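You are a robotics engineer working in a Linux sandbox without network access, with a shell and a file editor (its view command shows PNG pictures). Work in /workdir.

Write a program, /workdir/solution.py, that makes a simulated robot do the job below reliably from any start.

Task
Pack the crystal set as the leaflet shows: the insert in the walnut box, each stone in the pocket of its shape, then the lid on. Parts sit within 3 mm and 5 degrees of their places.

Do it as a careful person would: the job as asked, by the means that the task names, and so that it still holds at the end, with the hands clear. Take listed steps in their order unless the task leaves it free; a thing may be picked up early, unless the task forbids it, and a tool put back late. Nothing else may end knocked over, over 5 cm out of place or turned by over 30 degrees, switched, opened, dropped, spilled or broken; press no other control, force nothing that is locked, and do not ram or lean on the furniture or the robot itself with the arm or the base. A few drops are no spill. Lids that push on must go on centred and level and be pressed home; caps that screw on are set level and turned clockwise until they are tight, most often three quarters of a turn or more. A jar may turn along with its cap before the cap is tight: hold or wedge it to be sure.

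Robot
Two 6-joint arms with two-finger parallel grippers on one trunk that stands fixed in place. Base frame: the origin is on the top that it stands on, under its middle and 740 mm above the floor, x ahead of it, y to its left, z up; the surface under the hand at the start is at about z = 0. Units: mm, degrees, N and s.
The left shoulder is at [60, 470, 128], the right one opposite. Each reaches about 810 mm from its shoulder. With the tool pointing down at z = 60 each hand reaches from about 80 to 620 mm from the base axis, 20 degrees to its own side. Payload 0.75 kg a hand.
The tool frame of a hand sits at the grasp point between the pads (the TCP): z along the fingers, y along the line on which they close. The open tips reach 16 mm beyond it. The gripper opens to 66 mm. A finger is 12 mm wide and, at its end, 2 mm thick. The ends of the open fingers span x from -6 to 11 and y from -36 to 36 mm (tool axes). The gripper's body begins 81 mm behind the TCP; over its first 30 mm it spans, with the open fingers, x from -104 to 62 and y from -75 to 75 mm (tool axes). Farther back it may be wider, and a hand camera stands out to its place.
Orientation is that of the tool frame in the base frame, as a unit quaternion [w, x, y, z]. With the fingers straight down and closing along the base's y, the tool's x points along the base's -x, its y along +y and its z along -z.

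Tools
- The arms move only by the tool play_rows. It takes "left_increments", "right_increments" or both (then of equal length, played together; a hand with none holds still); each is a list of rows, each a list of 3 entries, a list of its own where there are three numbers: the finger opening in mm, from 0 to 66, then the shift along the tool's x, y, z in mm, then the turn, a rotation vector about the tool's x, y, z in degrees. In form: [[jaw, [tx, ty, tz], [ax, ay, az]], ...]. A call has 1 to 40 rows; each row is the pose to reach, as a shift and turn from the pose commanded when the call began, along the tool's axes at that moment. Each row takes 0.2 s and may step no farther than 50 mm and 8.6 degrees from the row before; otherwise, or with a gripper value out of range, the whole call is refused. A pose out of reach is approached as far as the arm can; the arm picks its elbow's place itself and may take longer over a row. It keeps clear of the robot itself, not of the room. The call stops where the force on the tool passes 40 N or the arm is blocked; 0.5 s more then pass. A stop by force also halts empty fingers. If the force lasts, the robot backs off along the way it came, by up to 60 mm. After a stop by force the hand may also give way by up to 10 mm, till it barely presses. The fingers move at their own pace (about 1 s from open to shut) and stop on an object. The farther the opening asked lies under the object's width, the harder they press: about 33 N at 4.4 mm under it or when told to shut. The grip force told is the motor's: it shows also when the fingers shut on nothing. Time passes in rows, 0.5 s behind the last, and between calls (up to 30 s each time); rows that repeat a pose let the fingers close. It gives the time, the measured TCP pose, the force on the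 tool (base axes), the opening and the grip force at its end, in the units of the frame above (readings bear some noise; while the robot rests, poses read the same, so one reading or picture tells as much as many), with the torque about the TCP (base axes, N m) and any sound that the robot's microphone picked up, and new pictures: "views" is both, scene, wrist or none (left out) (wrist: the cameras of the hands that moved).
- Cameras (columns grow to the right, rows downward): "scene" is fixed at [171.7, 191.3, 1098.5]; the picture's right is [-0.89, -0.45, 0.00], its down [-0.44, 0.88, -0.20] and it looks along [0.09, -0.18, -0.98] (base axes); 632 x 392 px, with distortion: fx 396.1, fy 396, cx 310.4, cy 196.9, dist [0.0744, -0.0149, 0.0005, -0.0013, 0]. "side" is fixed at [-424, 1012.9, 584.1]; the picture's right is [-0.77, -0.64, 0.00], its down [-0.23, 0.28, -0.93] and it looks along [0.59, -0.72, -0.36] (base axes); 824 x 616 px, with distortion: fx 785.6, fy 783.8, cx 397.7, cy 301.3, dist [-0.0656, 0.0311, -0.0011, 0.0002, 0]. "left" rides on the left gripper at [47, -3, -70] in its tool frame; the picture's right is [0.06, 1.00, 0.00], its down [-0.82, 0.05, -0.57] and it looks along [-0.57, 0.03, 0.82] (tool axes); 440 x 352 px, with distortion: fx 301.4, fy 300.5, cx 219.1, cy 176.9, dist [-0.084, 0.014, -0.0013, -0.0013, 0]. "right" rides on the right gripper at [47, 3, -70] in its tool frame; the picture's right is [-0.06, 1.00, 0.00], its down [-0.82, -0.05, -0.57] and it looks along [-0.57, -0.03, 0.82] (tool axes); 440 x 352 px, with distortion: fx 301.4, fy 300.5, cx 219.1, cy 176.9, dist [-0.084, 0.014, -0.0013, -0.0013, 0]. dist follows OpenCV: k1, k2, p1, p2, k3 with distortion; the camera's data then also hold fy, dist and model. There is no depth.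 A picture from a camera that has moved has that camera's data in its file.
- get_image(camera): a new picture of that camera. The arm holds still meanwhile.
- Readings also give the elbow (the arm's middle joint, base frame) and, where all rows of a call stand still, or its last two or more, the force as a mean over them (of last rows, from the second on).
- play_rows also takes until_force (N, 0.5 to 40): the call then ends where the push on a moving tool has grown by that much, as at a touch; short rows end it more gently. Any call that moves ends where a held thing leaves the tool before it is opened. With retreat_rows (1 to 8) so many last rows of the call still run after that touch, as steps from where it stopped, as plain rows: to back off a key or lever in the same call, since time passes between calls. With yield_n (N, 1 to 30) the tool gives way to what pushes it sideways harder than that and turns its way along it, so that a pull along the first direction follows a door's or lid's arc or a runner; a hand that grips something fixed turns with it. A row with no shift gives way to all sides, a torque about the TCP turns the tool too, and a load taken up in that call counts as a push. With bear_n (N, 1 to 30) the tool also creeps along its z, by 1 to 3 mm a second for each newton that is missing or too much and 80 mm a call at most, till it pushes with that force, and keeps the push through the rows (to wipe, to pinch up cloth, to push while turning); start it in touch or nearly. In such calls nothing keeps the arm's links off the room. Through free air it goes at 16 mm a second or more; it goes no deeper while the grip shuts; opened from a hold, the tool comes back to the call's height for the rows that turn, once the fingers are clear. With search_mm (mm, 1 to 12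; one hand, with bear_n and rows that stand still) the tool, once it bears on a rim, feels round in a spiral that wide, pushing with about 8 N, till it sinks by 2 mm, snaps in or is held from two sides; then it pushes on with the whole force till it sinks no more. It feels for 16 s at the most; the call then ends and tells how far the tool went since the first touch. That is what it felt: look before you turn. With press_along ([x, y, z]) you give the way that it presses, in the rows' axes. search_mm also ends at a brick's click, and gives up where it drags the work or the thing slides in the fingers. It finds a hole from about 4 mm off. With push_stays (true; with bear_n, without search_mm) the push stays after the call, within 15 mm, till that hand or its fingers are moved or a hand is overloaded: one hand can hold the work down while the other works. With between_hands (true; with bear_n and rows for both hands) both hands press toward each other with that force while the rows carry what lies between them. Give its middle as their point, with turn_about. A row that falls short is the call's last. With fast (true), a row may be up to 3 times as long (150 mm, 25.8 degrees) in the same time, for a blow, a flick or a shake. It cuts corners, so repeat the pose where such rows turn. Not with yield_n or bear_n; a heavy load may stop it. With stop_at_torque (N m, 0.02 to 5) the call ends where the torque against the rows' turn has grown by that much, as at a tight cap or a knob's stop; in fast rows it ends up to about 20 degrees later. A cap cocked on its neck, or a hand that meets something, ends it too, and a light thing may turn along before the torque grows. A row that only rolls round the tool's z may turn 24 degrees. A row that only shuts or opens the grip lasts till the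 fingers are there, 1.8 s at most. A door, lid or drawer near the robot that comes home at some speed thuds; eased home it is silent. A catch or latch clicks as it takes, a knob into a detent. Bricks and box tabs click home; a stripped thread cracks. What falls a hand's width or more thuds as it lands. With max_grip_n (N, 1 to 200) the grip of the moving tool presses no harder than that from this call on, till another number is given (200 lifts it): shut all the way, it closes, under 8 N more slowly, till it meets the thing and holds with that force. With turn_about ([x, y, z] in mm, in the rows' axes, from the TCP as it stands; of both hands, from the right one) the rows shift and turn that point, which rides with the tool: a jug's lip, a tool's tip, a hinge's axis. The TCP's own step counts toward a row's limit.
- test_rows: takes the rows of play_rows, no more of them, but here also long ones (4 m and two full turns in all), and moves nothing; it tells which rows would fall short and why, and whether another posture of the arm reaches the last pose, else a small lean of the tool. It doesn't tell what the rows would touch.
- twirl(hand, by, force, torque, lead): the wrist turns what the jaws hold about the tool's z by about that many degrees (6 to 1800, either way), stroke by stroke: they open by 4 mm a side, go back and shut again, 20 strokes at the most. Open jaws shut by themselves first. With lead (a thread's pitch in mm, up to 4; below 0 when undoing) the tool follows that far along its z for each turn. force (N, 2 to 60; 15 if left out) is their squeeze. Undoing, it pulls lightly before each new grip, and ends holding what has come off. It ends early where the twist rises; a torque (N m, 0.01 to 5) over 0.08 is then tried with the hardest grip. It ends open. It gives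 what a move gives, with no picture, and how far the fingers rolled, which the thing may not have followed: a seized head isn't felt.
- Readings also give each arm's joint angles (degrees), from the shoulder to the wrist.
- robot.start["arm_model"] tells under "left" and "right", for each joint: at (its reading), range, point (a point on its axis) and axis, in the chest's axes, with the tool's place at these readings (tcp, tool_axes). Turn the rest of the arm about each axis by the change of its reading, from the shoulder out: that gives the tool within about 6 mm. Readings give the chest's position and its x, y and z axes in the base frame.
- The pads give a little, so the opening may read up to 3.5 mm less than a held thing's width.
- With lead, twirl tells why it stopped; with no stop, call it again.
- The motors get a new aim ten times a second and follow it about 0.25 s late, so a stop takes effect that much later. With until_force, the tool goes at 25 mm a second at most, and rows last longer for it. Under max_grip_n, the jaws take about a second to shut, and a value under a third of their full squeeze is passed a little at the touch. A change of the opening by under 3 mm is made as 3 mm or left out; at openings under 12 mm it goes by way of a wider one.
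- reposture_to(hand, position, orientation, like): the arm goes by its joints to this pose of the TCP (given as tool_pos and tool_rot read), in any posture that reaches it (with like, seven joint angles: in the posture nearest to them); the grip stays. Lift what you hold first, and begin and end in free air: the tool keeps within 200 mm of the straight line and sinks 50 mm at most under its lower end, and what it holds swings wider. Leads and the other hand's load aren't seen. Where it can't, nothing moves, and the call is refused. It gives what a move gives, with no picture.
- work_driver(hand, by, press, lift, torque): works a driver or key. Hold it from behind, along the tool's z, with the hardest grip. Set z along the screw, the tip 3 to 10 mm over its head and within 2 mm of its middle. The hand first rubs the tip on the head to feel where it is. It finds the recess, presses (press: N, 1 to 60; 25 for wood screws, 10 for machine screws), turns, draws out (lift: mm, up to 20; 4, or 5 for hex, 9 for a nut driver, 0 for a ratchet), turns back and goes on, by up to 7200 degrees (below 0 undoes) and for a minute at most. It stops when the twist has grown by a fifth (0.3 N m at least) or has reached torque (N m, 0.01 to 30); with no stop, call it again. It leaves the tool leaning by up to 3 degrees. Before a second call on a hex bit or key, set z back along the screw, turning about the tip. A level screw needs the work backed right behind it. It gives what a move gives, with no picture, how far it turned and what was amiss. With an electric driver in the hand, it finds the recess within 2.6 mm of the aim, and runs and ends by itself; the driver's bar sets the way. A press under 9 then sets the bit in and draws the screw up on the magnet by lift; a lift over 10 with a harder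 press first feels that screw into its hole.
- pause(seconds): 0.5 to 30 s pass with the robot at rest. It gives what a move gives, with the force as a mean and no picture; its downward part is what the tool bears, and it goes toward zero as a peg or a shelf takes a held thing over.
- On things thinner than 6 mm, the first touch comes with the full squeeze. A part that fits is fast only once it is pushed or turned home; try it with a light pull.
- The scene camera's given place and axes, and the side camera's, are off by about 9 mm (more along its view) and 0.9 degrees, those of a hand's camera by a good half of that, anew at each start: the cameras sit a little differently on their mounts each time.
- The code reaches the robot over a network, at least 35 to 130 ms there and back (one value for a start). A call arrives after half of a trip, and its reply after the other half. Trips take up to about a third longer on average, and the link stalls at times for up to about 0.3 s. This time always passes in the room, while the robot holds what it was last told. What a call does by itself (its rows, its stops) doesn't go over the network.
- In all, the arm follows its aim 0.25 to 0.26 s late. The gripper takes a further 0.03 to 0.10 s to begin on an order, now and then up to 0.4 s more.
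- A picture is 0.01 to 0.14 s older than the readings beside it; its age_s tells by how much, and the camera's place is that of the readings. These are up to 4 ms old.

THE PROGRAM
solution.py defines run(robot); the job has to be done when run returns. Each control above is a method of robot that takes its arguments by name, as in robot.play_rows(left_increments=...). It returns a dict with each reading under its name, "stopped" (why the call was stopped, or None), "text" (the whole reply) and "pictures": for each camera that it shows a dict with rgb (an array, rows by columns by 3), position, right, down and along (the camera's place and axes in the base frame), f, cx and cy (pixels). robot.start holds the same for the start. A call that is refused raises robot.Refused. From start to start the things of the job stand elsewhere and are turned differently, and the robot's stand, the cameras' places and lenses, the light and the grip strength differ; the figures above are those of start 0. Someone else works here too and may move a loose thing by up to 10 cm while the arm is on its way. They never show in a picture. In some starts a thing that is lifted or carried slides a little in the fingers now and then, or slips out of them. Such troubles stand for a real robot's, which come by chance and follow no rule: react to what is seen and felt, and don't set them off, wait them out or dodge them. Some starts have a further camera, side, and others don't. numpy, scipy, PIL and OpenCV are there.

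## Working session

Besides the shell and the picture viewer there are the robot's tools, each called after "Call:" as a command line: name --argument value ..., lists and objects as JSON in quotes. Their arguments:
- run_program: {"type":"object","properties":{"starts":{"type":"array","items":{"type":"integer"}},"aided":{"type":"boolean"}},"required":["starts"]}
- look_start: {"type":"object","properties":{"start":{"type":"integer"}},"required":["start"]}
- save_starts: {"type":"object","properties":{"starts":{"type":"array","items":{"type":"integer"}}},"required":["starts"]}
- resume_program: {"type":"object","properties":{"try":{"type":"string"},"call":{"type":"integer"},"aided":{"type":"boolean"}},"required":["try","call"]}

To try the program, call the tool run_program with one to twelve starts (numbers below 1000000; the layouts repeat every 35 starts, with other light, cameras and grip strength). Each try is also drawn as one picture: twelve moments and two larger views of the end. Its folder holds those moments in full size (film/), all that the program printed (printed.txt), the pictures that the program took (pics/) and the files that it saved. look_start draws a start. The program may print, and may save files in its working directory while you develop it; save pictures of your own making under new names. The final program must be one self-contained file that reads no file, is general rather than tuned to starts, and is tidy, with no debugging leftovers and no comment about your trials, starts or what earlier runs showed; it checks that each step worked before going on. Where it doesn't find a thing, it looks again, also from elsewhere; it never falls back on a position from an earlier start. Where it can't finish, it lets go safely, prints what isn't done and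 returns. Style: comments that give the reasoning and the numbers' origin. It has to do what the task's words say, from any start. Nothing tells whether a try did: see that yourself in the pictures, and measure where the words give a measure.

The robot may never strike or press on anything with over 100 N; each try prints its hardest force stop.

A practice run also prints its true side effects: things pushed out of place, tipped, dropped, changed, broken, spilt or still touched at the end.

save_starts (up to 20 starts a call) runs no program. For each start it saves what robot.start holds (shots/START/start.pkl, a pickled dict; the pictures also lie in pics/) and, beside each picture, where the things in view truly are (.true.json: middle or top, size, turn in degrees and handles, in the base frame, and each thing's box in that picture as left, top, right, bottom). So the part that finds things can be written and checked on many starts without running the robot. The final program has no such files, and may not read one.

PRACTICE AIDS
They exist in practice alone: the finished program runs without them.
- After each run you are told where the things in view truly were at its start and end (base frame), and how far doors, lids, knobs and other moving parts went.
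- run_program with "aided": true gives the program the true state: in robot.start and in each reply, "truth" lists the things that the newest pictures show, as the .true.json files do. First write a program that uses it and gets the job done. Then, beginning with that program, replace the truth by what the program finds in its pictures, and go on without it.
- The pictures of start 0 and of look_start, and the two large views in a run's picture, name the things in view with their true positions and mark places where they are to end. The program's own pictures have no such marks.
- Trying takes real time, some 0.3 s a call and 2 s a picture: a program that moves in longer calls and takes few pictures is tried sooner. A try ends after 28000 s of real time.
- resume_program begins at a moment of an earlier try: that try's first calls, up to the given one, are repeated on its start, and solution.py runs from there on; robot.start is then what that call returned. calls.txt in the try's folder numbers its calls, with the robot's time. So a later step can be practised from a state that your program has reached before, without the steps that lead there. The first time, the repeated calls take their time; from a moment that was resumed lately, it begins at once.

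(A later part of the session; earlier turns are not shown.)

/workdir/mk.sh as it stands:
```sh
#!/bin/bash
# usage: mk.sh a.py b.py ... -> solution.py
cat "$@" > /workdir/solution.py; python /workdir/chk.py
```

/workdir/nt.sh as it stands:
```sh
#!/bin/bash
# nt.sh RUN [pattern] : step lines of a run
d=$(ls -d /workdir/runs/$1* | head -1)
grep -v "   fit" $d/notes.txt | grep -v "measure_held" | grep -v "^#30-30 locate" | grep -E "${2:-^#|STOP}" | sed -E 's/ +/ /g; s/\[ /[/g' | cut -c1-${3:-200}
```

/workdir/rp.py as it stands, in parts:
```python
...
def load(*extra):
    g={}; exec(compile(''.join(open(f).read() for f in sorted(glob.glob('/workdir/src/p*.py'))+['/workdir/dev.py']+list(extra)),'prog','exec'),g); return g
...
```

Call:
run_program --starts '[10,12]' --aided true

```text
start 10: the program ran to its end; ended at 1240 s after 716 calls; force stops 0; side effects: none; picture: runs/020_start10/film.png
truly, at the start (base frame, mm): pocket insert middle [398.0, 76.0, 11.0], turned -84.0 degrees; jasper cube middle [367.0, -267.0, 15.0], turned -79.0 degrees; carnelian drop middle [313.0, -192.0, 15.0], turned -24.0 degrees; calcite star middle [242.0, -258.0, 15.0], turned -84.0 degrees; aventurine heart middle [436.0, -202.0, 15.0], turned -129.0 degrees; amazonite oval middle [247.0, -188.0, 15.0], turned -34.0 degrees; lapis diamond middle [304.0, -263.0, 15.0], turned -119.0 degrees; amethyst point middle [374.0, -198.0, 18.0], turned -74.0 degrees; walnut lid middle [429.0, 466.0, 17.0], turned -151.0 degrees; walnut box middle [274.0, 60.0, 10.0], turned -90.0 degrees; sorting tray middle [340.0, -230.0, 5.0], turned -94.0 degrees; leaflet middle [612.0, 30.0, 133.0], turned -87.0 degrees; barrel bead middle [258.0, -459.0, 22.0],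 turned -90.0 degrees; wheel bead middle [314.0, -515.0, 15.0], turned -90.0 degrees; round bead middle [258.0, -515.0, 19.0], turned -90.0 degrees; faceted bead middle [370.0, -515.0, 18.0], turned -90.0 degrees
truly, at the end (base frame, mm): pocket insert middle [275.0, 58.0, 17.0], turned -90.0 degrees; jasper cube middle [276.0, 178.0, 30.0], turned -89.0 degrees; carnelian drop middle [276.0, 138.0, 30.0], turned -90.0 degrees; calcite star middle [276.0, 98.0, 30.0], turned -90.0 degrees; aventurine heart middle [274.0, 58.0, 30.0], turned -90.0 degrees; amazonite oval middle [276.0, 18.0, 30.0], turned 90.0 degrees; lapis diamond middle [276.0, -22.0, 30.0], turned -90.0 degrees; amethyst point middle [274.0, -62.0, 33.0], turned 30.0 degrees; walnut lid middle [276.0, 57.0, 37.0], turned -90.0 degrees; barrel bead middle [258.0, -459.0, 22.0], turned -90.0 degrees; round bead middle [258.0, -515.0, 19.0], turned -90.0 degrees; wheel bead middle [314.0, -515.0, 15.0], turned -90.0 degrees; bead board middle [314.0, -515.0, 7.0], turned -90.0 degrees; wheel bead middle [258.0, -571.0, 15.0], turned -90.0 degrees; faceted bead middle [370.0, -515.0, 18.0], turned -90.0 degrees; wheel bead middle [314.0, -571.0, 15.0], turned -90.0 degrees
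the insert is not where it was; looking again
INJECTED insert; looking again
INJECTED cube; looking again
INJECTED drop; looking again
INJECTED star; looking again
INJECTED heart; looking again
INJECTED oval; looking again
the way of the oval is blocked; looking again
INJECTED diamond; looking again
INJECTED amethyst; looking again
the hand does not get down to the amethyst; looking again
INJECTED lid; looking again
The set is packed.
calls 717 pics 246 real 868 sim 1239.7

start 12: the program ran to its end; ended at 1737 s after 757 calls; force stops 0; side effects: none; picture: runs/020_start12/film.png
truly, at the start (base frame, mm): pocket insert middle [390.0, 340.0, 11.0], turned 11.0 degrees; jasper cube middle [260.0, -201.0, 15.0], turned -81.0 degrees; carnelian drop middle [208.0, -124.0, 15.0], turned -26.0 degrees; calcite star middle [136.0, -188.0, 15.0], turned -86.0 degrees; aventurine heart middle [332.0, -137.0, 15.0], turned -131.0 degrees; amazonite oval middle [143.0, -118.0, 15.0], turned -36.0 degrees; lapis diamond middle [198.0, -194.0, 15.0], turned -121.0 degrees; amethyst point middle [270.0, -131.0, 18.0], turned -76.0 degrees; walnut lid middle [323.0, 490.0, 17.0], turned -18.0 degrees; faceted bead middle [320.0, -465.0, 18.0], turned -90.0 degrees; faceted bead middle [320.0, -521.0, 18.0], turned -90.0 degrees; wheel bead middle [264.0, -465.0, 15.0], turned -90.0 degrees; wheel bead middle [264.0, -521.0, 15.0], turned -90.0 degrees; bead board middle [264.0, -465.0, 7.0], turned -90.0 degrees; sample sun catcher middle [499.0, -700.0, 158.0], turned -90.0 degrees; round bead middle [208.0, -465.0, 19.0], turned -90.0 degrees
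truly, at the end (base frame, mm): pocket insert middle [225.0, 111.0, 17.0], turned -90.0 degrees; jasper cube middle [225.0, 231.0, 30.0], turned 2.0 degrees; carnelian drop middle [227.0, 190.0, 30.0], turned 91.0 degrees; calcite star middle [225.0, 151.0, 30.0], turned -90.0 degrees; aventurine heart middle [225.0, 111.0, 30.0], turned -89.0 degrees; amazonite oval middle [226.0, 71.0, 30.0], turned -90.0 degrees; lapis diamond middle [225.0, 31.0, 30.0], turned 90.0 degrees; amethyst point middle [227.0, -10.0, 33.0], turned 90.0 degrees; walnut lid middle [339.0, 203.0, 17.0], turned -79.0 degrees; barrel bead middle [208.0, -409.0, 22.0], turned -90.0 degrees; round bead middle [208.0, -465.0, 19.0], turned -90.0 degrees; wheel bead middle [264.0, -465.0, 15.0], turned -90.0 degrees; bead board middle [264.0, -465.0, 7.0], turned -90.0 degrees; faceted bead middle [320.0, -465.0, 18.0], turned -90.0 degrees; wheel bead middle [264.0, -521.0, 15.0], turned -90.0 degrees; wheel bead middle [208.0, -521.0, 15.0], turned -90.0 degrees
INJECTED insert; looking again
INJECTED cube; looking again
INJECTED drop; looking again
INJECTED star; looking again
the heart is not where it was; looking again
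INJECTED heart; looking again
INJECTED oval; looking again
INJECTED diamond; looking again
INJECTED amethyst; looking again
INJECTED lid; looking again
Stopped: the lid is nowhere to be seen. Not packed: lid.
calls 758 pics 328 real 1315 sim 1736.5
```

```bash
cd /workdir; ./nt.sh 020_start12 | cut -c1-230
```

```text
#30-45 take left insert w 46.4 lean 1 off [-1.27 -0.37 -1.16 -0.8 -0.16 0.12] at [390.35 342.62 0.2 ]
#INJECT drop insert [195.83 193.71 -0.19]
#52-54 examine insert True [164.43 188.31 22. ] [167.1 191.61 16.2 ] 16 -90 ('true', [166.0, 190.0, 17.0], -90.0, 16, [0.0, 34.0])
#54-64 take left insert w 46.4 lean 17 off [0.49 0.37 1.37 0.81 -0.16 -0.08] at [171.39 191.52 6.26]
#68-80 lower insert [0.75 -2.91 4.22 -1.47 -0.56 0.25] [-0.9 2. 25.7] ('true', [224.0, 108.0, 23.0], -90.0, 3, [6.0, 41.0])
#83-85 measure insert [1.74 1.44 6.69 -0.03 -2.35 0.1 ] ('true', [225.0, 109.0, 23.0], -90.0, 3, [6.0, 41.0])
#85-102 press insert 100.0 ('true', [226.0, 108.0, 17.0], -90.0, 0, [6.0, 28.0])
#102-103 measure insert [1.99 1.7 0.58 0.26 0.23 0.13] ('true', [226.0, 108.0, 17.0], -90.0, 0, [6.0, 28.0])
#103-113 take right cube w 19.7 lean 0 off [1.01 -0.09 0.33 -0.29 0.34 -0.85] at [262.49 -199.94 3.95]
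#INJECT drop cube [197.74 -203.84 0. ]
#113-118 set_down !! Mishap('INJECTED cube')
#119-121 examine cube True [197.87 -220.28 21. ] [198.09 -220.47 14.52] 0 9 ('true', [197.0, -222.0, 15.0], -17.0, 90, [4.0, 25.0])
#121-132 take right cube w 19.9 lean 0 off [0.76 -0.09 0.99 -0.28 -0.21 -0.7 ] at [197.68 -220.52 4.02]
#132-140 set_down cube True goal tilt 0 lean 4 [135.3 0. 0. ] ('true', [137.0, -5.0, 11.0], 137.0, 90, [0.0, 21.0])
#140-155 take left cube w 19.7 lean 1 off [0.28 0.23 -0.19 0.55 -0.09 0.2 ] at [139.31 -4.55 -0. ]
#159-166 lower cube [0.15 -0.18 1.93 0.03 -0.07 -0.02] [-0.2 0. 2.9] ('true', [225.0, 228.0, 33.0], 20.0, 89, [22.0, 43.0])
#169-170 measure cube [0.69 1.06 0.3 1.55 -0.36 0.15] ('true', [224.0, 229.0, 30.0], 5.0, 90, [19.0, 40.0])
#170-187 take right drop w 19.7 lean 0 off [-0.69 -0.11 -0.21 -0.23 0.35 -0.68] at [209.54 -123.48 4.28]
#INJECT drop drop [283.8 -131.81 0. ]
#187-192 set_down !! Mishap('INJECTED drop')
#193-199 examine drop True [311.79 -124.52 21. ] [311.97 -122.59 15.66] 90 29 ('true', [311.0, -123.0, 13.0], -89.0, 90, [-3.0, 29.0])
#199-214 take right drop w 25.2 lean 31 off [1.57 -0.19 0.31 -0.67 0.26 0.02] at [322.55 -123.49 14.56]
#214-223 set_down drop True goal tilt 24 lean 36 [139.32 -0. 3.87] ('true', [144.0, -1.0, 11.0], -156.0, 180, [0.0, 21.0])
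#223-234 take left drop w 19.9 lean 1 off [-0.18 0.4 -0.68 0.94 -0.32 0.02] at [146.93 -0.19 0.13]
#239-247 lower drop [1.55 -0.9 2.45 0.28 0.32 0.03] [-2.9 2.6 3.1] ('true', [228.0, 187.0, 32.0], 90.0, 178, [21.0, 43.0])
#250-253 measure drop [0.85 0.71 0.05 -0.4 -0.93 0.03] ('true', [227.0, 187.0, 30.0], 90.0, 180, [19.0, 40.0])
#253-265 take right star w 29.4 lean 1 off [-0.2 -0.33 1.05 -0.83 0.46 -0.66] at [136.61 -186.32 3.82]
#INJECT drop star [225.97 50.9 0. ]
#265-270 set_down !! Mishap('INJECTED star')
#271-277 examine star False [228.61 56.33 21. ] ('true', [228.0, 47.0, 39.0], -66.0, 0, [28.0, 49.0])
#278-283 examine star False [223.71 55.53 21. ] ('true', [228.0, 47.0, 39.0], -66.0, 0, [28.0, 49.0])
#285-291 examine star False [245.56 49.43 21. ] ('true', [228.0, 47.0, 39.0], -66.0, 0, [28.0, 49.0])
#298-303 examine star True [222.09 38.13 21. ] [229.25 47.68 38.76] 1 174 ('true', [228.0, 47.0, 39.0], -66.0, 0, [28.0, 49.0])
#303-312 take left star w 29.6 lean 2 off [-0.73 0.24 -0.19 0.57 -0.23 0.06] at [230.32 48.44 27.99]
#316-323 lower star [0.76 -0.21 1.21 -0. -0.1 -0.14] [0. -2. 4.7] ('true', [226.0, 148.0, 32.0], -90.0, 1, [21.0, 42.0])
#326-328 measure star [0.68 -1.01 2.1 0.2 -0.34 0.14] ('true', [225.0, 148.0, 30.0], -90.0, 0, [19.0, 40.0])
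#328-330 take !! Mishap('the heart is not where it was')
#332-334 examine heart True [338.22 -137.94 21. ] [339.7 -136.4 14.59] 0 -138 ('true', [338.0, -137.0, 15.0], -138.0, 0, [4.0, 25.0])
#334-344 take right heart w 26.5 lean 0 off [-0.48 -0.15 0.35 -0.33 -0.09 0.08] at [339.31 -137.37 4.23]
#INJECT drop heart [184.15 91.73 0. ]
#344-349 set_down !! Mishap('INJECTED heart')
#352-358 examine heart True [165.07 89.55 21. ] [164.96 89.37 12.45] 27 -168 ('true', [164.0, 89.0, 14.0], -166.0, 28, [-5.0, 32.0])
#358-369 take left heart w 26.5 lean 28 off [0.69 0.2 0.34 0.52 -0.28 -0.01] at [170.61 86.82 4.37]
#369-377 set_down heart True goal tilt 0 lean 4 [134.51 0. 0. ] ('true', [135.0, 0.0, 11.0], 180.0, 0, [0.0, 21.0])
#377-389 take left heart w 26.5 lean 1 off [1.34 0.11 -2.03 0.22 -0.54 -0.13] at [136.12 -0.54 0.01]
#393-399 lower heart [-0.43 0.27 3.9 -0.01 0.19 0.15] [0. -0.8 2.6] ('true', [224.0, 109.0, 33.0], -90.0, 1, [23.0, 44.0])
#402-403 measure heart [-0.68 -0.05 0.28 -1.48 0.23 0.63] ('true', [225.0, 109.0, 30.0], -89.0, 0, [19.0, 40.0])
#403-415 take right oval w 17.4 lean 1 off [1.14 -0.19 1.87 -0.54 0.4 -1.03] at [144.66 -117.2 3.99]
#INJECT drop oval [222.14 5.34 0. ]
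#421-427 examine oval True [228.59 10.53 21. ] [225.6 1.3 37.99] 0 119 ('true', [225.0, 0.0, 39.0], -62.0, 0, [28.0, 49.0])
#427-437 take right oval w 17.4 lean 0 off [0.08 -0.07 0.68 -0.12 0.08 0.4 ] at [225.89 1.86 27.82]
#441-458 lower oval [1.52 3.26 1.71 1.14 -0.13 -0.27] [-0.6 1.6 0.5] ('true', [226.0, 71.0, 31.0], -90.0, 1, [21.0, 42.0])
#461-463 measure oval [0.93 -0.66 -0.09 -0.44 -0.35 -0.53] ('true', [226.0, 72.0, 30.0], -90.0, 0, [19.0, 40.0])
#463-472 take right diamond w 18.5 lean 1 off [-0.08 0.12 1.59 0.27 0.52 -0.17] at [199.31 -192.72 3.86]
#INJECT drop diamond [207.43 40.17 0. ]
#479-483 examine diamond True [125.95 -7.18 21. ] [121.72 -10.47 9.48] 89 -128 ('true', [121.0, -11.0, 10.0], -77.0, 90, [-10.0, 29.0])
#483-495 take left diamond w 18.7 lean 29 off [-0.62 -0.13 0.97 -0.81 -0.5 0.88] at [111.44 -13.24 9.85]
#495-504 set_down diamond False goal tilt 24 lean 14 [138.89 -0. 4.32] ('true', [147.0, 1.0, 11.0], 34.0, 0, [0.0, 21.0])
#506-508 examine diamond True [147.08 4.44 21. ] [148.27 1.67 10.49] 0 35 ('true', [147.0, 1.0, 11.0], 34.0, 0, [0.0, 21.0])
#508-517 take left diamond w 18.5 lean 0 off [-0.83 -0.05 0.33 -0.11 -0.22 0.03] at [148.09 1.13 -0.05]
#521-528 lower diamond [-0.15 0.16 1.3 -0.02 0.08 0.31] [0. -1.7 1.8] ('true', [225.0, 31.0, 32.0], 90.0, 1, [21.0, 43.0])
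#531-532 measure diamond [0.53 0.88 0.57 0.19 -0.96 0.85] ('true', [225.0, 31.0, 30.0], 91.0, 0, [19.0, 40.0])
#532-548 take right amethyst w 20.6 lean 1 off [2.16 0. -2.54 -0.04 -0.56 -0.5 ] at [270.28 -129.62 4.23]
#INJECT drop amethyst [218.88 26.06 0. ]
#554-560 examine amethyst True [138.82 -24.24 15.7 ] [134.64 -22.52 9.28] 89 -174 ('true', [139.0, -26.0, 11.0], -113.0, 90, [-5.0, 27.0])
#560-571 take right amethyst w 23.5 lean 29 off [1.13 -0.07 0.98 -0.15 -0.75 -0.35] at [127.69 -18.69 10.6 ]
#571-581 set_down amethyst True goal tilt 24 lean 42 [137.86 0. 4.46] ('true', [138.0, -1.0, 14.0], 149.0, 0, [0.0, 28.0])
#581-592 take left amethyst w 20.6 lean 0 off [0.44 0.17 1.06 0.4 0.1 -0.07] at [139.79 -0.7 0.06]
#596-603 lower amethyst [0.47 -0.81 1.56 0.06 -0.08 0.08] [-0.5 -1.1 1.5] ('true', [227.0, -10.0, 34.0], 90.0, 1, [20.0, 49.0])
#606-608 measure amethyst [1.12 0.44 1.28 2.06 -0.73 0.12] ('true', [227.0, -10.0, 33.0], 90.0, 0, [19.0, 47.0])
#608-610 review
#610-625 take left lid w 57.5 lean 2 off [-0.45 -0.99 1.48 -1.78 0.93 0.55] at [322.23 490.1 0.09]
#INJECT drop lid [243.86 198.61 -0.36]
#632-638 examine lid False [334.28 201.39 34. ] ('true', [339.0, 203.0, 17.0], -79.0, 180, [0.0, 34.0])
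#638-645 examine lid False [244.28 84.39 34. ] ('true', [339.0, 203.0, 17.0], -79.0, 180, [0.0, 34.0])
#646-652 examine lid False [227.78 113.22 34. ] ('true', [339.0, 203.0, 17.0], -79.0, 180, [0.0, 34.0])
#654-660 examine lid False [220.18 103.52 34. ] ('true', [339.0, 203.0, 17.0], -79.0, 180, [0.0, 34.0])
#661-666 examine lid False [231.45 119.55 34. ] ('true', [339.0, 203.0, 17.0], -79.0, 180, [0.0, 34.0])
#666-673 examine lid False [339.45 203.55 34. ] ('true', [339.0, 203.0, 17.0], -79.0, 180, [0.0, 34.0])
#675-681 examine lid False [221.98 143.53 34. ] ('true', [339.0, 203.0, 17.0], -79.0, 180, [0.0, 34.0])
#683-689 examine lid False [337.49 204.48 34. ] ('true', [339.0, 203.0, 17.0], -79.0, 180, [0.0, 34.0])
#689-694 examine lid False [436.49 90.48 34. ] ('true', [339.0, 203.0, 17.0], -79.0, 180, [0.0, 34.0])
#695-701 examine lid False [199.7 279.97 34. ] ('true', [339.0, 203.0, 17.0], -79.0, 180, [0.0, 34.0])
#701-708 examine lid False [421.7 321.97 34. ] ('true', [339.0, 203.0, 17.0], -79.0, 180, [0.0, 34.0])
#711-716 examine lid False [222.2 79.84 34. ] ('true', [339.0, 203.0, 17.0], -79.0, 180, [0.0, 34.0])
#718-723 examine lid False [445.09 128.57 34. ] ('true', [339.0, 203.0, 17.0], -79.0, 180, [0.0, 34.0])
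#725-731 examine lid False [425.06 352.89 34. ] ('true', [339.0, 203.0, 17.0], -79.0, 180, [0.0, 34.0])
#737-742 examine lid False [520.75 -51.48 34. ] ('true', [339.0, 203.0, 17.0], -79.0, 180, [0.0, 34.0])
```

View /workdir/runs/020_start12/film.png

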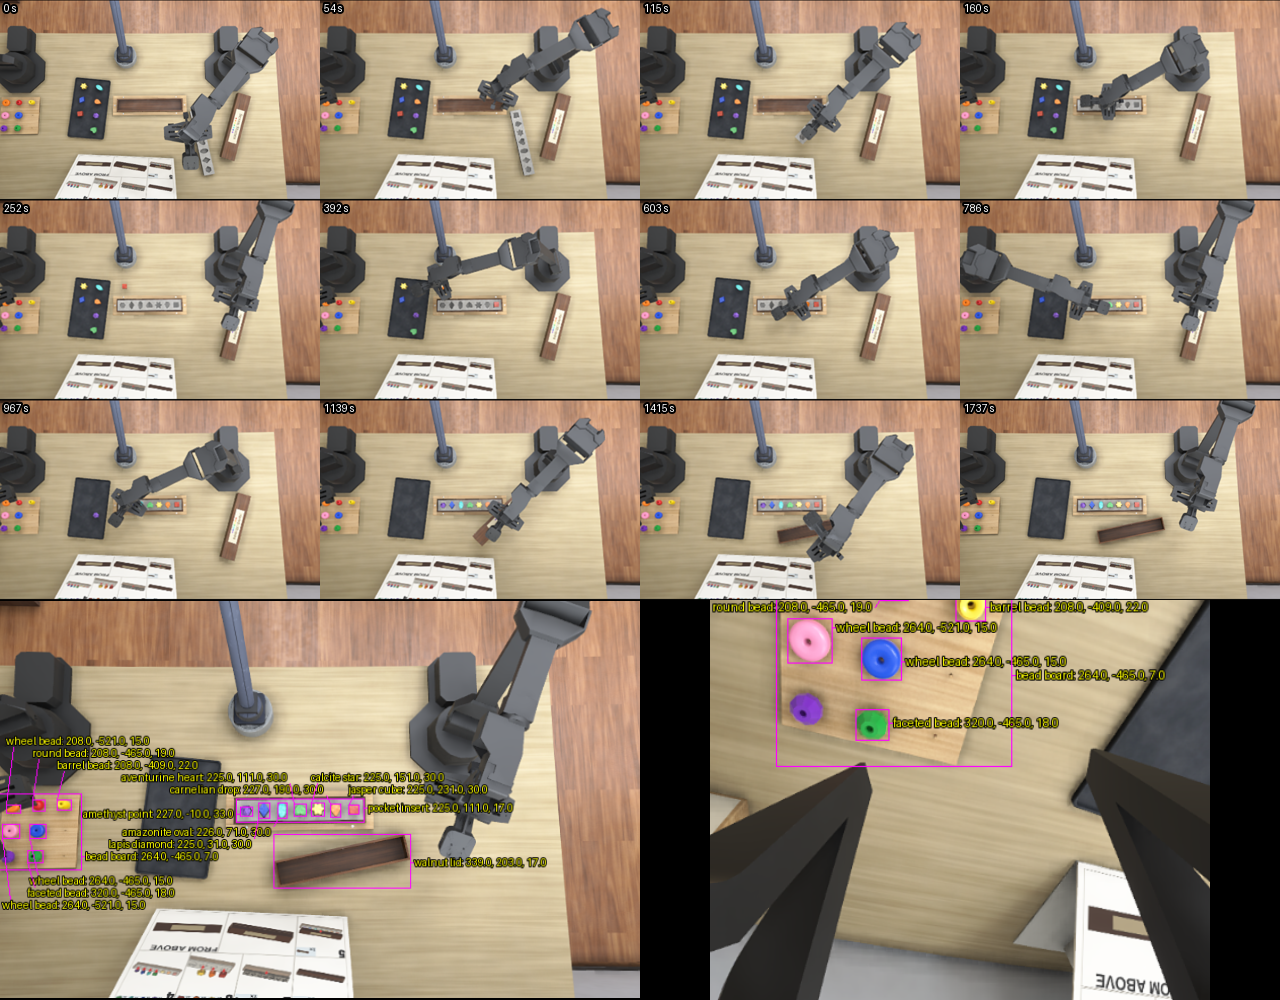

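```bash
cd /workdir && ./nt.sh 020_start10 | grep -E -A6 "INJECT drop (oval|amethyst|lid)" | cut -c1-230; ./mk.sh src/p*.py dev.py
```

```text
#INJECT drop oval [308.71 -41.8 0. ]
#371-377 examine oval True [367.7 -67.25 21. ] [373.96 -63.59 10.77] 92 -70 ('true', [374.0, -62.0, 9.0], 30.0, 90, [-2.0, 21.0])
#377-390 take left oval w 31.1 lean 29 off [-1.08 -0.43 -0.02 -1.85 0.06 1.17] at [367.32 -55.21 10.32]
#390-393 set_down !! Mishap('the way of the oval is blocked')
#417-419 examine oval True [184.33 -2.75 21. ] [185.65 -4.89 10.49] 0 70 ('true', [186.0, -4.0, 11.0], -110.0, 0, [0.0, 21.0])
#419-436 take left oval w 17.7 lean 3 off [-0.47 1.26 1. 2.94 -1.42 0.12] at [185.26 -5.4 0. ]
#442-456 lower oval [0.97 -0.24 1.81 -0.08 0.16 -0.16] [0.9 -2. 1.1] ('true', [276.0, 18.0, 32.0], 90.0, 0, [21.0, 42.0])
--
#INJECT drop amethyst [226.5 -61.57 0. ]
#554-560 examine amethyst True [183.77 48.59 15.7 ] [185.85 51.53 9.87] 90 -70 ('true', [181.0, 51.0, 11.0], 108.0, 90, [-5.0, 27.0])
#560-565 take !! Mishap('the hand does not get down to the amethyst')
#567-574 examine amethyst True [183.02 51.97 15.7 ] [185.65 51.83 9.87] 88 -14 ('true', [181.0, 51.0, 11.0], 108.0, 90, [-5.0, 27.0])
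#574-588 take right amethyst w 23.5 lean 28 off [-1.48 0.09 -1.89 0.32 -0.2 0.08] at [193.74 52.84 10.67]
#588-597 set_down amethyst True goal tilt 24 lean 42 [182.13 2.77 4.47] ('true', [181.0, 7.0, 14.0], 149.0, 0, [0.0, 28.0])
#597-615 take right amethyst w 20.6 lean 0 off [-0.38 0.03 -1.16 0.18 -0.36 1.03] at [180.51 5.68 0.03]
--
#INJECT drop lid [270.42 100.8 -0.07]
#654-662 set_down lid True goal tilt 0 lean 13 [428.85 465.58 0. ] ('true', [426.0, 466.0, 17.0], -151.0, 0, [0.0, 34.0])
#665-667 examine lid True [426.91 468.42 34. ] [426.67 465.76 17.02] 0 -152 ('true', [426.0, 466.0, 17.0], -151.0, 0, [0.0, 34.0])
#667-681 take left lid w 57.5 lean 1 off [0.28 0. 0.72 0.02 0.94 0.13] at [426.77 464.03 0.03]
#687-694 lower lid [0.77 -1.47 -0.46 0.01 -0.11 -0.07] [0.9 -0.3 11.4] ('true', [276.0, 57.0, 37.0], -90.0, 0, [20.0, 54.0])
#697-698 measure lid [0.83 0.84 -0.49 -0.15 -0.08 -0.08] ('true', [276.0, 57.0, 37.0], -90.0, 0, [20.0, 54.0])
#698-714 press lid 20.0 ('true', [276.0, 57.0, 37.0], -90.0, 0, [20.0, 54.0])
check ok 1807 lines
```

```bash
cd /workdir && python - <<'E'
import pickle,numpy as np
np.set_printoptions(precision=1,suppress=True,linewidth=200)
L=pickle.load(open('runs/020_start10/log.pkl','rb'))
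for i in list(range(388,400))+list(range(560,566)):
    n,k,r=L[i]; s='left' if 'left_increments' in k else 'right'
    print(i,s,len(k.get(s+'_increments',[])),r['stopped'],r[s+'_tool_pos'],r[s+'_force'],r[s+'_grip_width'],r[s+'_joint angles'], [l for l in r['text'].split('\n') if 'reach' in l or 'short' in l])
E
grep -n -E "^     n(39[0-9]|40[0-9]|41[0-6]|56[0-5]) |STOP|^#(39|40|41)" runs/020_start10/notes.txt | cut -c1-200
```

```text
388 left 1 None [371.5, -60.5, 20.3] [1.8, -2.6, 0.1] 52.5 [59.7, 41.3, 0.0, 72.1, -0.7, 37.6, 0.5] []
389 left 2 None [371.0, -60.6, 20.3] [1.2, -1.4, -0.6] 52.5 [59.8, 41.3, 0.0, 72.1, -0.7, 37.6, 0.6] []
390 left 2 None [370.4, -60.7, 20.1] [1.5, -2.7, 0.0] 31.1 [59.8, 41.3, 0.0, 72.2, -0.6, 37.6, 0.6] []
391 left 11 None [368.6, -58.2, 64.7] [-0.4, 1.4, -2.7] 31.1 [59.8, 38.1, 0.0, 68.6, -0.4, 45.8, 0.4] []
392 left 20 None [192.0, -4.1, 71.0] [0.5, -4.0, 0.5] 31.1 [78.8, 62.8, 0.0, 22.1, -13.2, 125.7, -32.5] ['left hand out of reach, approached as far as the arm can: row 20 (row 20: joint 5 at its end (1 is at the shoulder); short by 5.0 mm and 3.0 degrees)']
1529:#391-391 measure_held oval [ 0.19  0.08  0.04  0.23 -0.46  9.56]
1530:#390-393 set_down !! Mishap('the way of the oval is blocked')
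1531:     n394 e [ 0.   -0.   51.47] F [-1.   6.1 -1.1] spot  step [ 2.9 -0.8 -0.3  0.   0.   0. ]
1532:     n395 e [ 0.5  -0.73 52.19] F [ 1.1 -5.4  0.1] spot  step [ 3.  -0.4 -0.3  0.   0.   0. ]
1533:     n396 e [ 1.93 -1.55 54.28] F [-2.2  6.9 -0.7] spot  step [ 3.   0.2 -0.2  0.   0.   0. ]
1534:     n397 e [ 5.03 -0.8  54.41] F [ 0.3 -1.8  0.7] spot  step [-1.2 -0.8 -5.9  0.   0.   0. ]
1535:     n398 e [ 5.78 -2.8  51.96] F [-2.1  5.7 -1.9] spot  step [-1.7  1.9  0.2  0.   0.   0. ]
1536:     n399 e [ 5.03  0.56 37.84] F [ 1.8 -8.7 -0.5] spot  step [-2.7 -1.7 -5.8  0.   0.   0. ]
1537:     n400 e [ 3.11 -0.36 34.08] F [ 2.1 -6.2 -0.4] spot  step [-0.9 -0.8 -6.   0.   0.   0. ]
1538:     n401 e [ 2.75 -1.46 29.09] F [ 1.4 -8.2 -0.4] spot  step [-0.9  1.4 -5.9  0.   0.   0. ]
1539:     n402 e [ 1.3   1.23 17.  ] F [  2.7 -10.7  -0.8] spot  step [-0.3 -2.  -6.   0.   0.   0. ]
1540:     n403 e [ 1.11 -0.87 19.29] F [-0.8  5.5 -1.5] spot  step [ 0.4  0.8 -6.   0.   0.   0. ]
1541:     n404 e [ 0.99 -1.56 13.88] F [ 1.8 -8.2 -0.6] spot  step [-0.2  1.9 -6.   0.   0.   0. ]
1542:     n405 e [0.66 1.09 2.57] F [  2.2 -10.2  -0.9] spot  step [-0.7 -1.6 -1.6  0.   0.   0. ]
1543:     n406 e [-0.63  0.71  2.07] F [-1.1  3.5 -1. ] spot  step [ 1.1 -1.1 -1.1  0.   0.   0. ]
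1544:     n407 e [-0.12 -1.56  5.82] F [-1.6  7.2 -1.8] spot  step [ 0.4  2.  -4.8  0.   0.   0. ]
1545:     n408 e [-0.38 -0.82  1.83] F [  1.7 -11.8   4.9] spot  step [ 0.7  1.2 -0.8  0.   0.   0. ]
1546:     n409 e [-0.41 -0.71  1.97] F [  1.1 -12.7   4.1] spot  step [ 0.8  1.1 -1.   0.   0.   0. ]
1547:     n410 e [-0.34 -0.35  1.89] F [  0.8 -11.8   4.9] spot  step [ 0.8  0.6 -0.9  0.   0.   0. ]
1548:     n411 e [-0.24 -0.34  1.85] F [  1.  -11.8   6.6] spot  step [ 0.7  0.6 -0.9  0.   0.   0. ]
1553:#417-419 examine oval True [184.33  -2.75  21.  ] [185.65  -4.89  10.49] 0 70 ('true', [186.0, -4.0, 11.0], -110.0, 0, [0.0, 21.0])
1569:#419-436 take left oval w 17.7 lean 3 off [-0.47  1.26  1.    2.94 -1.42  0.12] at [185.26  -5.4    0.  ]Traceback (most recent call last):
  File "<stdin>", line 6, in <module>
KeyError: 'right_tool_pos'
```

Call:
run_program --starts '[11,13,14,15,18,19]' --aided true

```text
start 11: the program ran to its end; ended at 659 s after 434 calls; force stops 0; side effects: none; picture: runs/021_start11/film.png
truly, at the start (base frame, mm): pocket insert middle [369.0, 335.0, 11.0], turned 0.0 degrees; jasper cube middle [355.0, -252.0, 15.0], turned -54.0 degrees; carnelian drop middle [275.0, -206.0, 15.0], turned 1.0 degrees; calcite star middle [238.0, -296.0, 15.0], turned -59.0 degrees; aventurine heart middle [391.0, -163.0, 15.0], turned -104.0 degrees; amazonite oval middle [214.0, -230.0, 15.0], turned -9.0 degrees; lapis diamond middle [296.0, -274.0, 15.0], turned -94.0 degrees; amethyst point middle [333.0, -186.0, 18.0], turned -49.0 degrees; walnut lid middle [331.0, 474.0, 17.0], turned 30.0 degrees; walnut box middle [274.0, 110.0, 10.0], turned -90.0 degrees; sorting tray middle [315.0, -230.0, 5.0], turned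 -69.0 degrees; leaflet middle [614.0, 68.0, 133.0], turned -96.0 degrees; barrel bead middle [258.0, -409.0, 22.0], turned -90.0 degrees
truly, at the end (base frame, mm): pocket insert middle [275.0, 108.0, 17.0], turned -90.0 degrees; jasper cube middle [275.0, 227.0, 29.0], turned 0.0 degrees; carnelian drop middle [277.0, 188.0, 29.0], turned -90.0 degrees; calcite star middle [276.0, 149.0, 29.0], turned -30.0 degrees; aventurine heart middle [275.0, 108.0, 29.0], turned -90.0 degrees; amazonite oval middle [275.0, 69.0, 29.0], turned -88.0 degrees; lapis diamond middle [276.0, 28.0, 29.0], turned -90.0 degrees; amethyst point middle [276.0, -13.0, 33.0], turned -29.0 degrees; walnut lid middle [275.0, 107.0, 37.0], turned -90.0 degrees; barrel bead middle [258.0, -409.0, 22.0], turned -90.0 degrees; round bead middle [258.0, -465.0, 19.0], turned -90.0 degrees; wheel bead middle [314.0, -465.0, 15.0], turned -90.0 degrees; bead board middle [314.0, -465.0, 7.0], turned -90.0 degrees; wheel bead middle [258.0, -521.0, 15.0], turned -90.0 degrees; wheel bead middle [314.0, -521.0, 15.0], turned -90.0 degrees; faceted bead middle [370.0, -465.0, 18.0], turned -90.0 degrees
The set is packed.
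calls 435 pics 137 real 545 sim 659.1

start 13: the program ran to its end; ended at 609 s after 369 calls; force stops 0; side effects: none; picture: runs/021_start13/film.png
truly, at the start (base frame, mm): pocket insert middle [434.0, 388.0, 11.0], turned -174.0 degrees; jasper cube middle [346.0, -259.0, 15.0], turned -51.0 degrees; carnelian drop middle [263.0, -218.0, 15.0], turned 4.0 degrees; calcite star middle [232.0, -310.0, 15.0], turned -56.0 degrees; aventurine heart middle [376.0, -168.0, 15.0], turned -101.0 degrees; amazonite oval middle [203.0, -246.0, 15.0], turned -6.0 degrees; lapis diamond middle [289.0, -284.0, 15.0], turned -91.0 degrees; amethyst point middle [319.0, -194.0, 18.0], turned -46.0 degrees; walnut lid middle [323.0, 127.0, 17.0], turned 97.0 degrees; sorting tray middle [304.0, -239.0, 5.0], turned -66.0 degrees; walnut box middle [224.0, 60.0, 10.0], turned -90.0 degrees; leaflet middle [578.0, 60.0, 133.0], turned -90.0 degrees; barrel bead middle [208.0, -459.0, 22.0], turned -90.0 degrees; faceted bead middle [320.0, -515.0, 18.0], turned -90.0 degrees; wheel bead middle [264.0, -515.0, 15.0], turned -90.0 degrees; bead board middle [264.0, -515.0, 7.0], turned -90.0 degrees
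truly, at the end (base frame, mm): pocket insert middle [226.0, 60.0, 17.0], turned -90.0 degrees; jasper cube middle [226.0, 179.0, 30.0], turned 0.0 degrees; carnelian drop middle [227.0, 139.0, 30.0], turned -90.0 degrees; calcite star middle [226.0, 100.0, 30.0], turned -29.0 degrees; aventurine heart middle [225.0, 60.0, 30.0], turned -91.0 degrees; amazonite oval middle [226.0, 20.0, 30.0], turned -90.0 degrees; lapis diamond middle [226.0, -21.0, 30.0], turned -89.0 degrees; amethyst point middle [225.0, -60.0, 33.0], turned -30.0 degrees; walnut lid middle [225.0, 60.0, 37.0], turned -90.0 degrees; barrel bead middle [208.0, -459.0, 22.0], turned -90.0 degrees; round bead middle [208.0, -515.0, 19.0], turned -90.0 degrees; wheel bead middle [264.0, -515.0, 15.0], turned -90.0 degrees; faceted bead middle [320.0, -515.0, 18.0], turned -90.0 degrees; bead board middle [264.0, -515.0, 7.0], turned -90.0 degrees; wheel bead middle [264.0, -571.0, 15.0], turned -90.0 degrees; wheel bead middle [208.0, -571.0, 15.0], turned -90.0 degrees
the insert is not where it was; looking again
The set is packed.
calls 370 pics 129 real 506 sim 609.2

start 14: the program ran to its end; ended at 560 s after 365 calls; force stops 0; side effects: none; picture: runs/021_start14/film.png
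truly, at the start (base frame, mm): pocket insert middle [394.0, 40.0, 11.0], turned -75.0 degrees; jasper cube middle [347.0, -408.0, 15.0], turned -78.0 degrees; carnelian drop middle [292.0, -333.0, 15.0], turned -23.0 degrees; calcite star middle [223.0, -400.0, 15.0], turned -83.0 degrees; aventurine heart middle [416.0, -341.0, 15.0], turned -128.0 degrees; amazonite oval middle [227.0, -330.0, 15.0], turned -33.0 degrees; lapis diamond middle [285.0, -404.0, 15.0], turned -118.0 degrees; amethyst point middle [354.0, -338.0, 18.0], turned -73.0 degrees; walnut lid middle [351.0, 361.0, 17.0], turned 48.0 degrees; walnut box middle [274.0, -40.0, 10.0], turned -90.0 degrees; sorting tray middle [320.0, -371.0, 5.0], turned -93.0 degrees; leaflet middle [604.0, -97.0, 133.0], turned -83.0 degrees; barrel bead middle [258.0, -559.0, 22.0], turned -90.0 degrees; faceted bead middle [370.0, -615.0, 18.0], turned -90.0 degrees; wheel bead middle [314.0, -615.0, 15.0], turned -90.0 degrees; bead board middle [314.0, -615.0, 7.0], turned -90.0 degrees
truly, at the end (base frame, mm): pocket insert middle [276.0, -40.0, 17.0], turned -90.0 degrees; jasper cube middle [277.0, 81.0, 30.0], turned 0.0 degrees; carnelian drop middle [278.0, 41.0, 30.0], turned -90.0 degrees; calcite star middle [276.0, 0.0, 30.0], turned -29.0 degrees; aventurine heart middle [275.0, -40.0, 30.0], turned -90.0 degrees; amazonite oval middle [276.0, -80.0, 30.0], turned -90.0 degrees; lapis diamond middle [275.0, -120.0, 29.0], turned -89.0 degrees; amethyst point middle [276.0, -160.0, 33.0], turned -89.0 degrees; walnut lid middle [277.0, -41.0, 37.0], turned -90.0 degrees; sorting tray middle [320.0, -371.0, 5.0], turned -93.0 degrees; barrel bead middle [258.0, -559.0, 22.0], turned -90.0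 degrees; round bead middle [258.0, -615.0, 19.0], turned -90.0 degrees; wheel bead middle [314.0, -615.0, 15.0], turned -90.0 degrees; bead board middle [314.0, -615.0, 7.0], turned -90.0 degrees; faceted bead middle [370.0, -615.0, 18.0], turned -90.0 degrees; wheel bead middle [258.0, -671.0, 15.0], turned -90.0 degrees
The set is packed.
calls 366 pics 119 real 473 sim 560.0

start 15: the program ran to its end; ended at 867 s after 532 calls; force stops 0; side effects: none; picture: runs/021_start15/film.png
truly, at the start (base frame, mm): pocket insert middle [261.0, 349.0, 11.0], turned 2.0 degrees; jasper cube middle [313.0, -191.0, 15.0], turned -77.0 degrees; carnelian drop middle [256.0, -118.0, 15.0], turned -22.0 degrees; calcite star middle [188.0, -186.0, 15.0], turned -82.0 degrees; aventurine heart middle [379.0, -123.0, 15.0], turned -127.0 degrees; amazonite oval middle [190.0, -116.0, 15.0], turned -32.0 degrees; lapis diamond middle [250.0, -189.0, 15.0], turned -117.0 degrees; amethyst point middle [317.0, -121.0, 18.0], turned -72.0 degrees; walnut lid middle [290.0, 524.0, 17.0], turned 131.0 degrees; walnut box middle [224.0, 110.0, 10.0], turned -90.0 degrees; sorting tray middle [284.0, -155.0, 5.0], turned -92.0 degrees; leaflet middle [560.0, -9.0, 133.0], turned -88.0 degrees
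truly, at the end (base frame, mm): pocket insert middle [226.0, 110.0, 17.0], turned -90.0 degrees; jasper cube middle [227.0, 229.0, 29.0], turned 0.0 degrees; carnelian drop middle [228.0, 190.0, 29.0], turned -90.0 degrees; calcite star middle [226.0, 150.0, 30.0], turned -30.0 degrees; aventurine heart middle [226.0, 109.0, 30.0], turned -90.0 degrees; amazonite oval middle [226.0, 70.0, 30.0], turned -91.0 degrees; lapis diamond middle [226.0, 31.0, 30.0], turned -90.0 degrees; amethyst point middle [227.0, -10.0, 33.0], turned -30.0 degrees; walnut lid middle [227.0, 109.0, 37.0], turned -90.0 degrees; barrel bead middle [208.0, -409.0, 22.0], turned -90.0 degrees; round bead middle [208.0, -465.0, 19.0], turned -90.0 degrees; wheel bead middle [264.0, -465.0, 15.0], turned -90.0 degrees; bead board middle [264.0, -465.0, 7.0], turned -90.0 degrees; faceted bead middle [320.0, -465.0, 18.0], turned -90.0 degrees; wheel bead middle [208.0, -521.0, 15.0], turned -90.0 degrees; wheel bead middle [264.0, -521.0, 15.0], turned -90.0 degrees
the insert is not where it was; looking again
the way of the lid is blocked; looking again
the way of the lid is blocked; looking again
the way of the lid is blocked; looking again
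The set is packed.
calls 533 pics 174 real 717 sim 867.0

start 18: the program ran to its end; ended at 565 s after 347 calls; force stops 0; side effects: none; picture: runs/021_start18/film.png
truly, at the start (base frame, mm): pocket insert middle [394.0, 42.0, 11.0], turned -110.0 degrees; jasper cube middle [410.0, -340.0, 15.0], turned -75.0 degrees; carnelian drop middle [350.0, -269.0, 15.0], turned -20.0 degrees; calcite star middle [285.0, -340.0, 15.0], turned -80.0 degrees; aventurine heart middle [474.0, -269.0, 15.0], turned -125.0 degrees; amazonite oval middle [285.0, -270.0, 15.0], turned -30.0 degrees; lapis diamond middle [347.0, -340.0, 15.0], turned -115.0 degrees; amethyst point middle [412.0, -270.0, 18.0], turned -70.0 degrees; walnut lid middle [368.0, 365.0, 17.0], turned -5.0 degrees; walnut box middle [274.0, -40.0, 10.0], turned -90.0 degrees; sorting tray middle [380.0, -305.0, 5.0], turned -90.0 degrees; leaflet middle [632.0, -69.0, 133.0], turned -90.0 degrees; barrel bead middle [258.0, -559.0, 22.0], turned -90.0 degrees; bead board middle [314.0, -615.0, 7.0], turned -90.0 degrees
truly, at the end (base frame, mm): pocket insert middle [276.0, -38.0, 17.0], turned -90.0 degrees; jasper cube middle [276.0, 82.0, 30.0], turned -1.0 degrees; carnelian drop middle [277.0, 42.0, 30.0], turned -90.0 degrees; calcite star middle [276.0, 1.0, 30.0], turned -30.0 degrees; aventurine heart middle [275.0, -39.0, 30.0], turned -90.0 degrees; amazonite oval middle [276.0, -78.0, 30.0], turned -93.0 degrees; lapis diamond middle [276.0, -118.0, 30.0], turned -89.0 degrees; amethyst point middle [277.0, -157.0, 33.0], turned -90.0 degrees; walnut lid middle [276.0, -38.0, 37.0], turned -90.0 degrees; barrel bead middle [258.0, -559.0, 22.0], turned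 -90.0 degrees; sorting tray middle [380.0, -305.0, 5.0], turned -90.0 degrees; round bead middle [258.0, -615.0, 19.0], turned -90.0 degrees; bead board middle [314.0, -615.0, 7.0], turned -90.0 degrees; faceted bead middle [370.0, -615.0, 18.0], turned -90.0 degrees; faceted bead middle [370.0, -671.0, 18.0], turned -90.0 degrees; walnut box middle [276.0, -38.0, 10.0], turned -90.0 degrees
The set is packed.
calls 348 pics 122 real 471 sim 564.9

start 19: the program ran to its end; ended at 629 s after 403 calls; force stops 0; side effects: none; picture: runs/021_start19/film.png
truly, at the start (base frame, mm): pocket insert middle [402.0, 219.0, 11.0], turned 7.0 degrees; jasper cube middle [280.0, -325.0, 15.0], turned -77.0 degrees; carnelian drop middle [223.0, -252.0, 15.0], turned -22.0 degrees; calcite star middle [155.0, -320.0, 15.0], turned -82.0 degrees; aventurine heart middle [347.0, -258.0, 15.0], turned -127.0 degrees; amazonite oval middle [158.0, -250.0, 15.0], turned -32.0 degrees; lapis diamond middle [217.0, -323.0, 15.0], turned -117.0 degrees; amethyst point middle [285.0, -256.0, 18.0], turned -72.0 degrees; walnut lid middle [306.0, 313.0, 17.0], turned 178.0 degrees; walnut box middle [274.0, 10.0, 10.0], turned -90.0 degrees; sorting tray middle [251.0, -289.0, 5.0], turned -92.0 degrees; leaflet middle [573.0, -60.0, 133.0], turned -98.0 degrees; barrel bead middle [258.0, -509.0, 22.0], turned -90.0 degrees; bead board middle [314.0, -565.0, 7.0], turned -90.0 degrees; round bead middle [258.0, -565.0, 19.0], turned -90.0 degrees
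truly, at the end (base frame, mm): pocket insert middle [276.0, 9.0, 17.0], turned -90.0 degrees; jasper cube middle [276.0, 130.0, 29.0], turned 0.0 degrees; carnelian drop middle [277.0, 88.0, 29.0], turned -89.0 degrees; calcite star middle [276.0, 48.0, 29.0], turned -30.0 degrees; aventurine heart middle [276.0, 9.0, 29.0], turned -90.0 degrees; amazonite oval middle [277.0, -30.0, 29.0], turned -90.0 degrees; lapis diamond middle [276.0, -72.0, 29.0], turned -90.0 degrees; amethyst point middle [276.0, -110.0, 33.0], turned -28.0 degrees; walnut lid middle [277.0, 8.0, 37.0], turned -90.0 degrees; barrel bead middle [258.0, -509.0, 22.0], turned -90.0 degrees; sorting tray middle [251.0, -289.0, 5.0], turned -92.0 degrees; round bead middle [258.0, -565.0, 19.0], turned -90.0 degrees; wheel bead middle [314.0, -565.0, 15.0], turned -90.0 degrees; bead board middle [314.0, -565.0, 7.0], turned -90.0 degrees; faceted bead middle [370.0, -565.0, 18.0], turned -90.0 degrees; wheel bead middle [258.0, -621.0, 15.0], turned -90.0 degrees
The set is packed.
calls 404 pics 133 real 536 sim 629.0
```

```bash
cd /workdir; ./nt.sh 021_start15 | grep -A30 review | cut -c1-200; python - <<'E'
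import pickle,numpy as np
np.set_printoptions(precision=1,suppress=True,linewidth=200)
L=pickle.load(open('/workdir/runs/021_start15/log.pkl','rb'))
for i,(n,k,r) in enumerate(L):
    if 'reach' in r.get('text','') and i:
        s='left' if 'left_increments' in k else 'right'
        print(i,s,len(k.get(s+'_increments',[])),r['stopped'],r[s+'_tool_pos'],r[s+'_joint angles'], [l for l in r['text'].split('\n') if 'reach' in l or 'short' in l])
        r=L[i-1][2]; print('    before',r[s+'_tool_pos'],r[s+'_joint angles'])
E
```

```text
#386-387 review
#387-401 take left lid w 57.6 lean 2 off [-0.5 0.2 1.09 0.38 -1.64 0.33] at [287.19 527.24 -0.13]
#404-412 set_down lid True goal tilt 0 lean 3 [287. 527.07 -0.13] ('true', [291.0, 516.0, 17.0], 131.0, 0, [0.0, 34.0])
#415-417 examine lid True [285.38 514.97 34. ] [288.11 519.13 17. ] 0 132 ('true', [291.0, 516.0, 17.0], 131.0, 0, [0.0, 34.0])
#417-431 take left lid w 57.6 lean 2 off [-0.07 0.43 1.45 0.8 -1.3 0.21] at [287.39 518.78 -0.14]
#434-442 set_down lid True goal tilt 0 lean 3 [287.85 519.19 -0.15] ('true', [291.0, 512.0, 17.0], 132.0, 0, [0.0, 34.0])
#445-447 examine lid True [285.03 514.25 34. ] [287.72 514.96 17.04] 0 132 ('true', [291.0, 512.0, 17.0], 132.0, 0, [0.0, 34.0])
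#447-461 take left lid w 57.6 lean 1 off [0.43 0.38 1.11 0.7 -0.9 -0.05] at [287.64 514.98 -0.11]
#464-471 set_down lid True goal tilt 0 lean 3 [287.75 515.07 -0.11] ('true', [292.0, 506.0, 17.0], 132.0, 0, [0.0, 34.0])
#474-476 examine lid True [285.38 506.37 34. ] [289.05 509.56 17.04] 0 132 ('true', [292.0, 506.0, 17.0], 132.0, 0, [0.0, 34.0])
#476-494 take left lid w 57.6 lean 1 off [0.05 -0.13 -0.24 -0.27 0.8 -0.35] at [289.4 507.65 -0.13]
#500-510 lower lid [0.65 -1.27 0.81 -0.73 0.13 0.09] [-1.1 0.8 13.5] ('true', [227.0, 109.0, 40.0], -90.0, 1, [20.0, 61.0])
#513-515 measure lid [0.24 0.89 -0.21 -0.14 -0.55 0.04] ('true', [227.0, 110.0, 37.0], -90.0, 0, [20.0, 54.0])
#515-530 press lid 20.0 ('true', [227.0, 109.0, 37.0], -90.0, 0, [20.0, 54.0])
#530-531 measure lid [1.72 0.99 -0.26 -0.03 -0.13 0.08] ('true', [227.0, 109.0, 37.0], -90.0, 0, [20.0, 54.0])
403 left 20 None [282.7, 269.2, 94.1] [40.6, -6.9, 0.0, 124.6, 2.6, 59.1, 175.4] ['left hand out of reach, approached as far as the arm can: row 17 (row 17: joint 6 at its end (1 is at the shoulder); short by 12.0 mm and 1.0 degrees)']
    before [289.9, 526.8, 93.6] [-16.5, -18.4, 0.0, 135.9, 3.6, 60.1, 118.2]
433 left 20 None [282.1, 265.6, 94.7] [41.1, -6.5, 0.0, 124.1, 2.7, 59.3, 175.4] ['left hand out of reach, approached as far as the arm can: row 16 (row 16: joint 6 at its end (1 is at the shoulder); short by 11.0 mm and 0.0 degrees)']
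    before [288.9, 517.6, 91.8] [-14.5, -17.7, 0.0, 135.6, 3.7, 61.2, 120.5]
463 left 20 None [280.6, 265.7, 94.6] [40.5, -6.5, 0.0, 124.2, 3.9, 59.7, 175.3] ['left hand out of reach, approached as far as the arm can: row 16 (row 16: joint 6 at its end (1 is at the shoulder); short by 11.0 mm and 0.0 degrees)']
    before [288.8, 515.4, 92.3] [-13.2, -18.0, 0.0, 135.7, 2.6, 61.2, 122.6]
```

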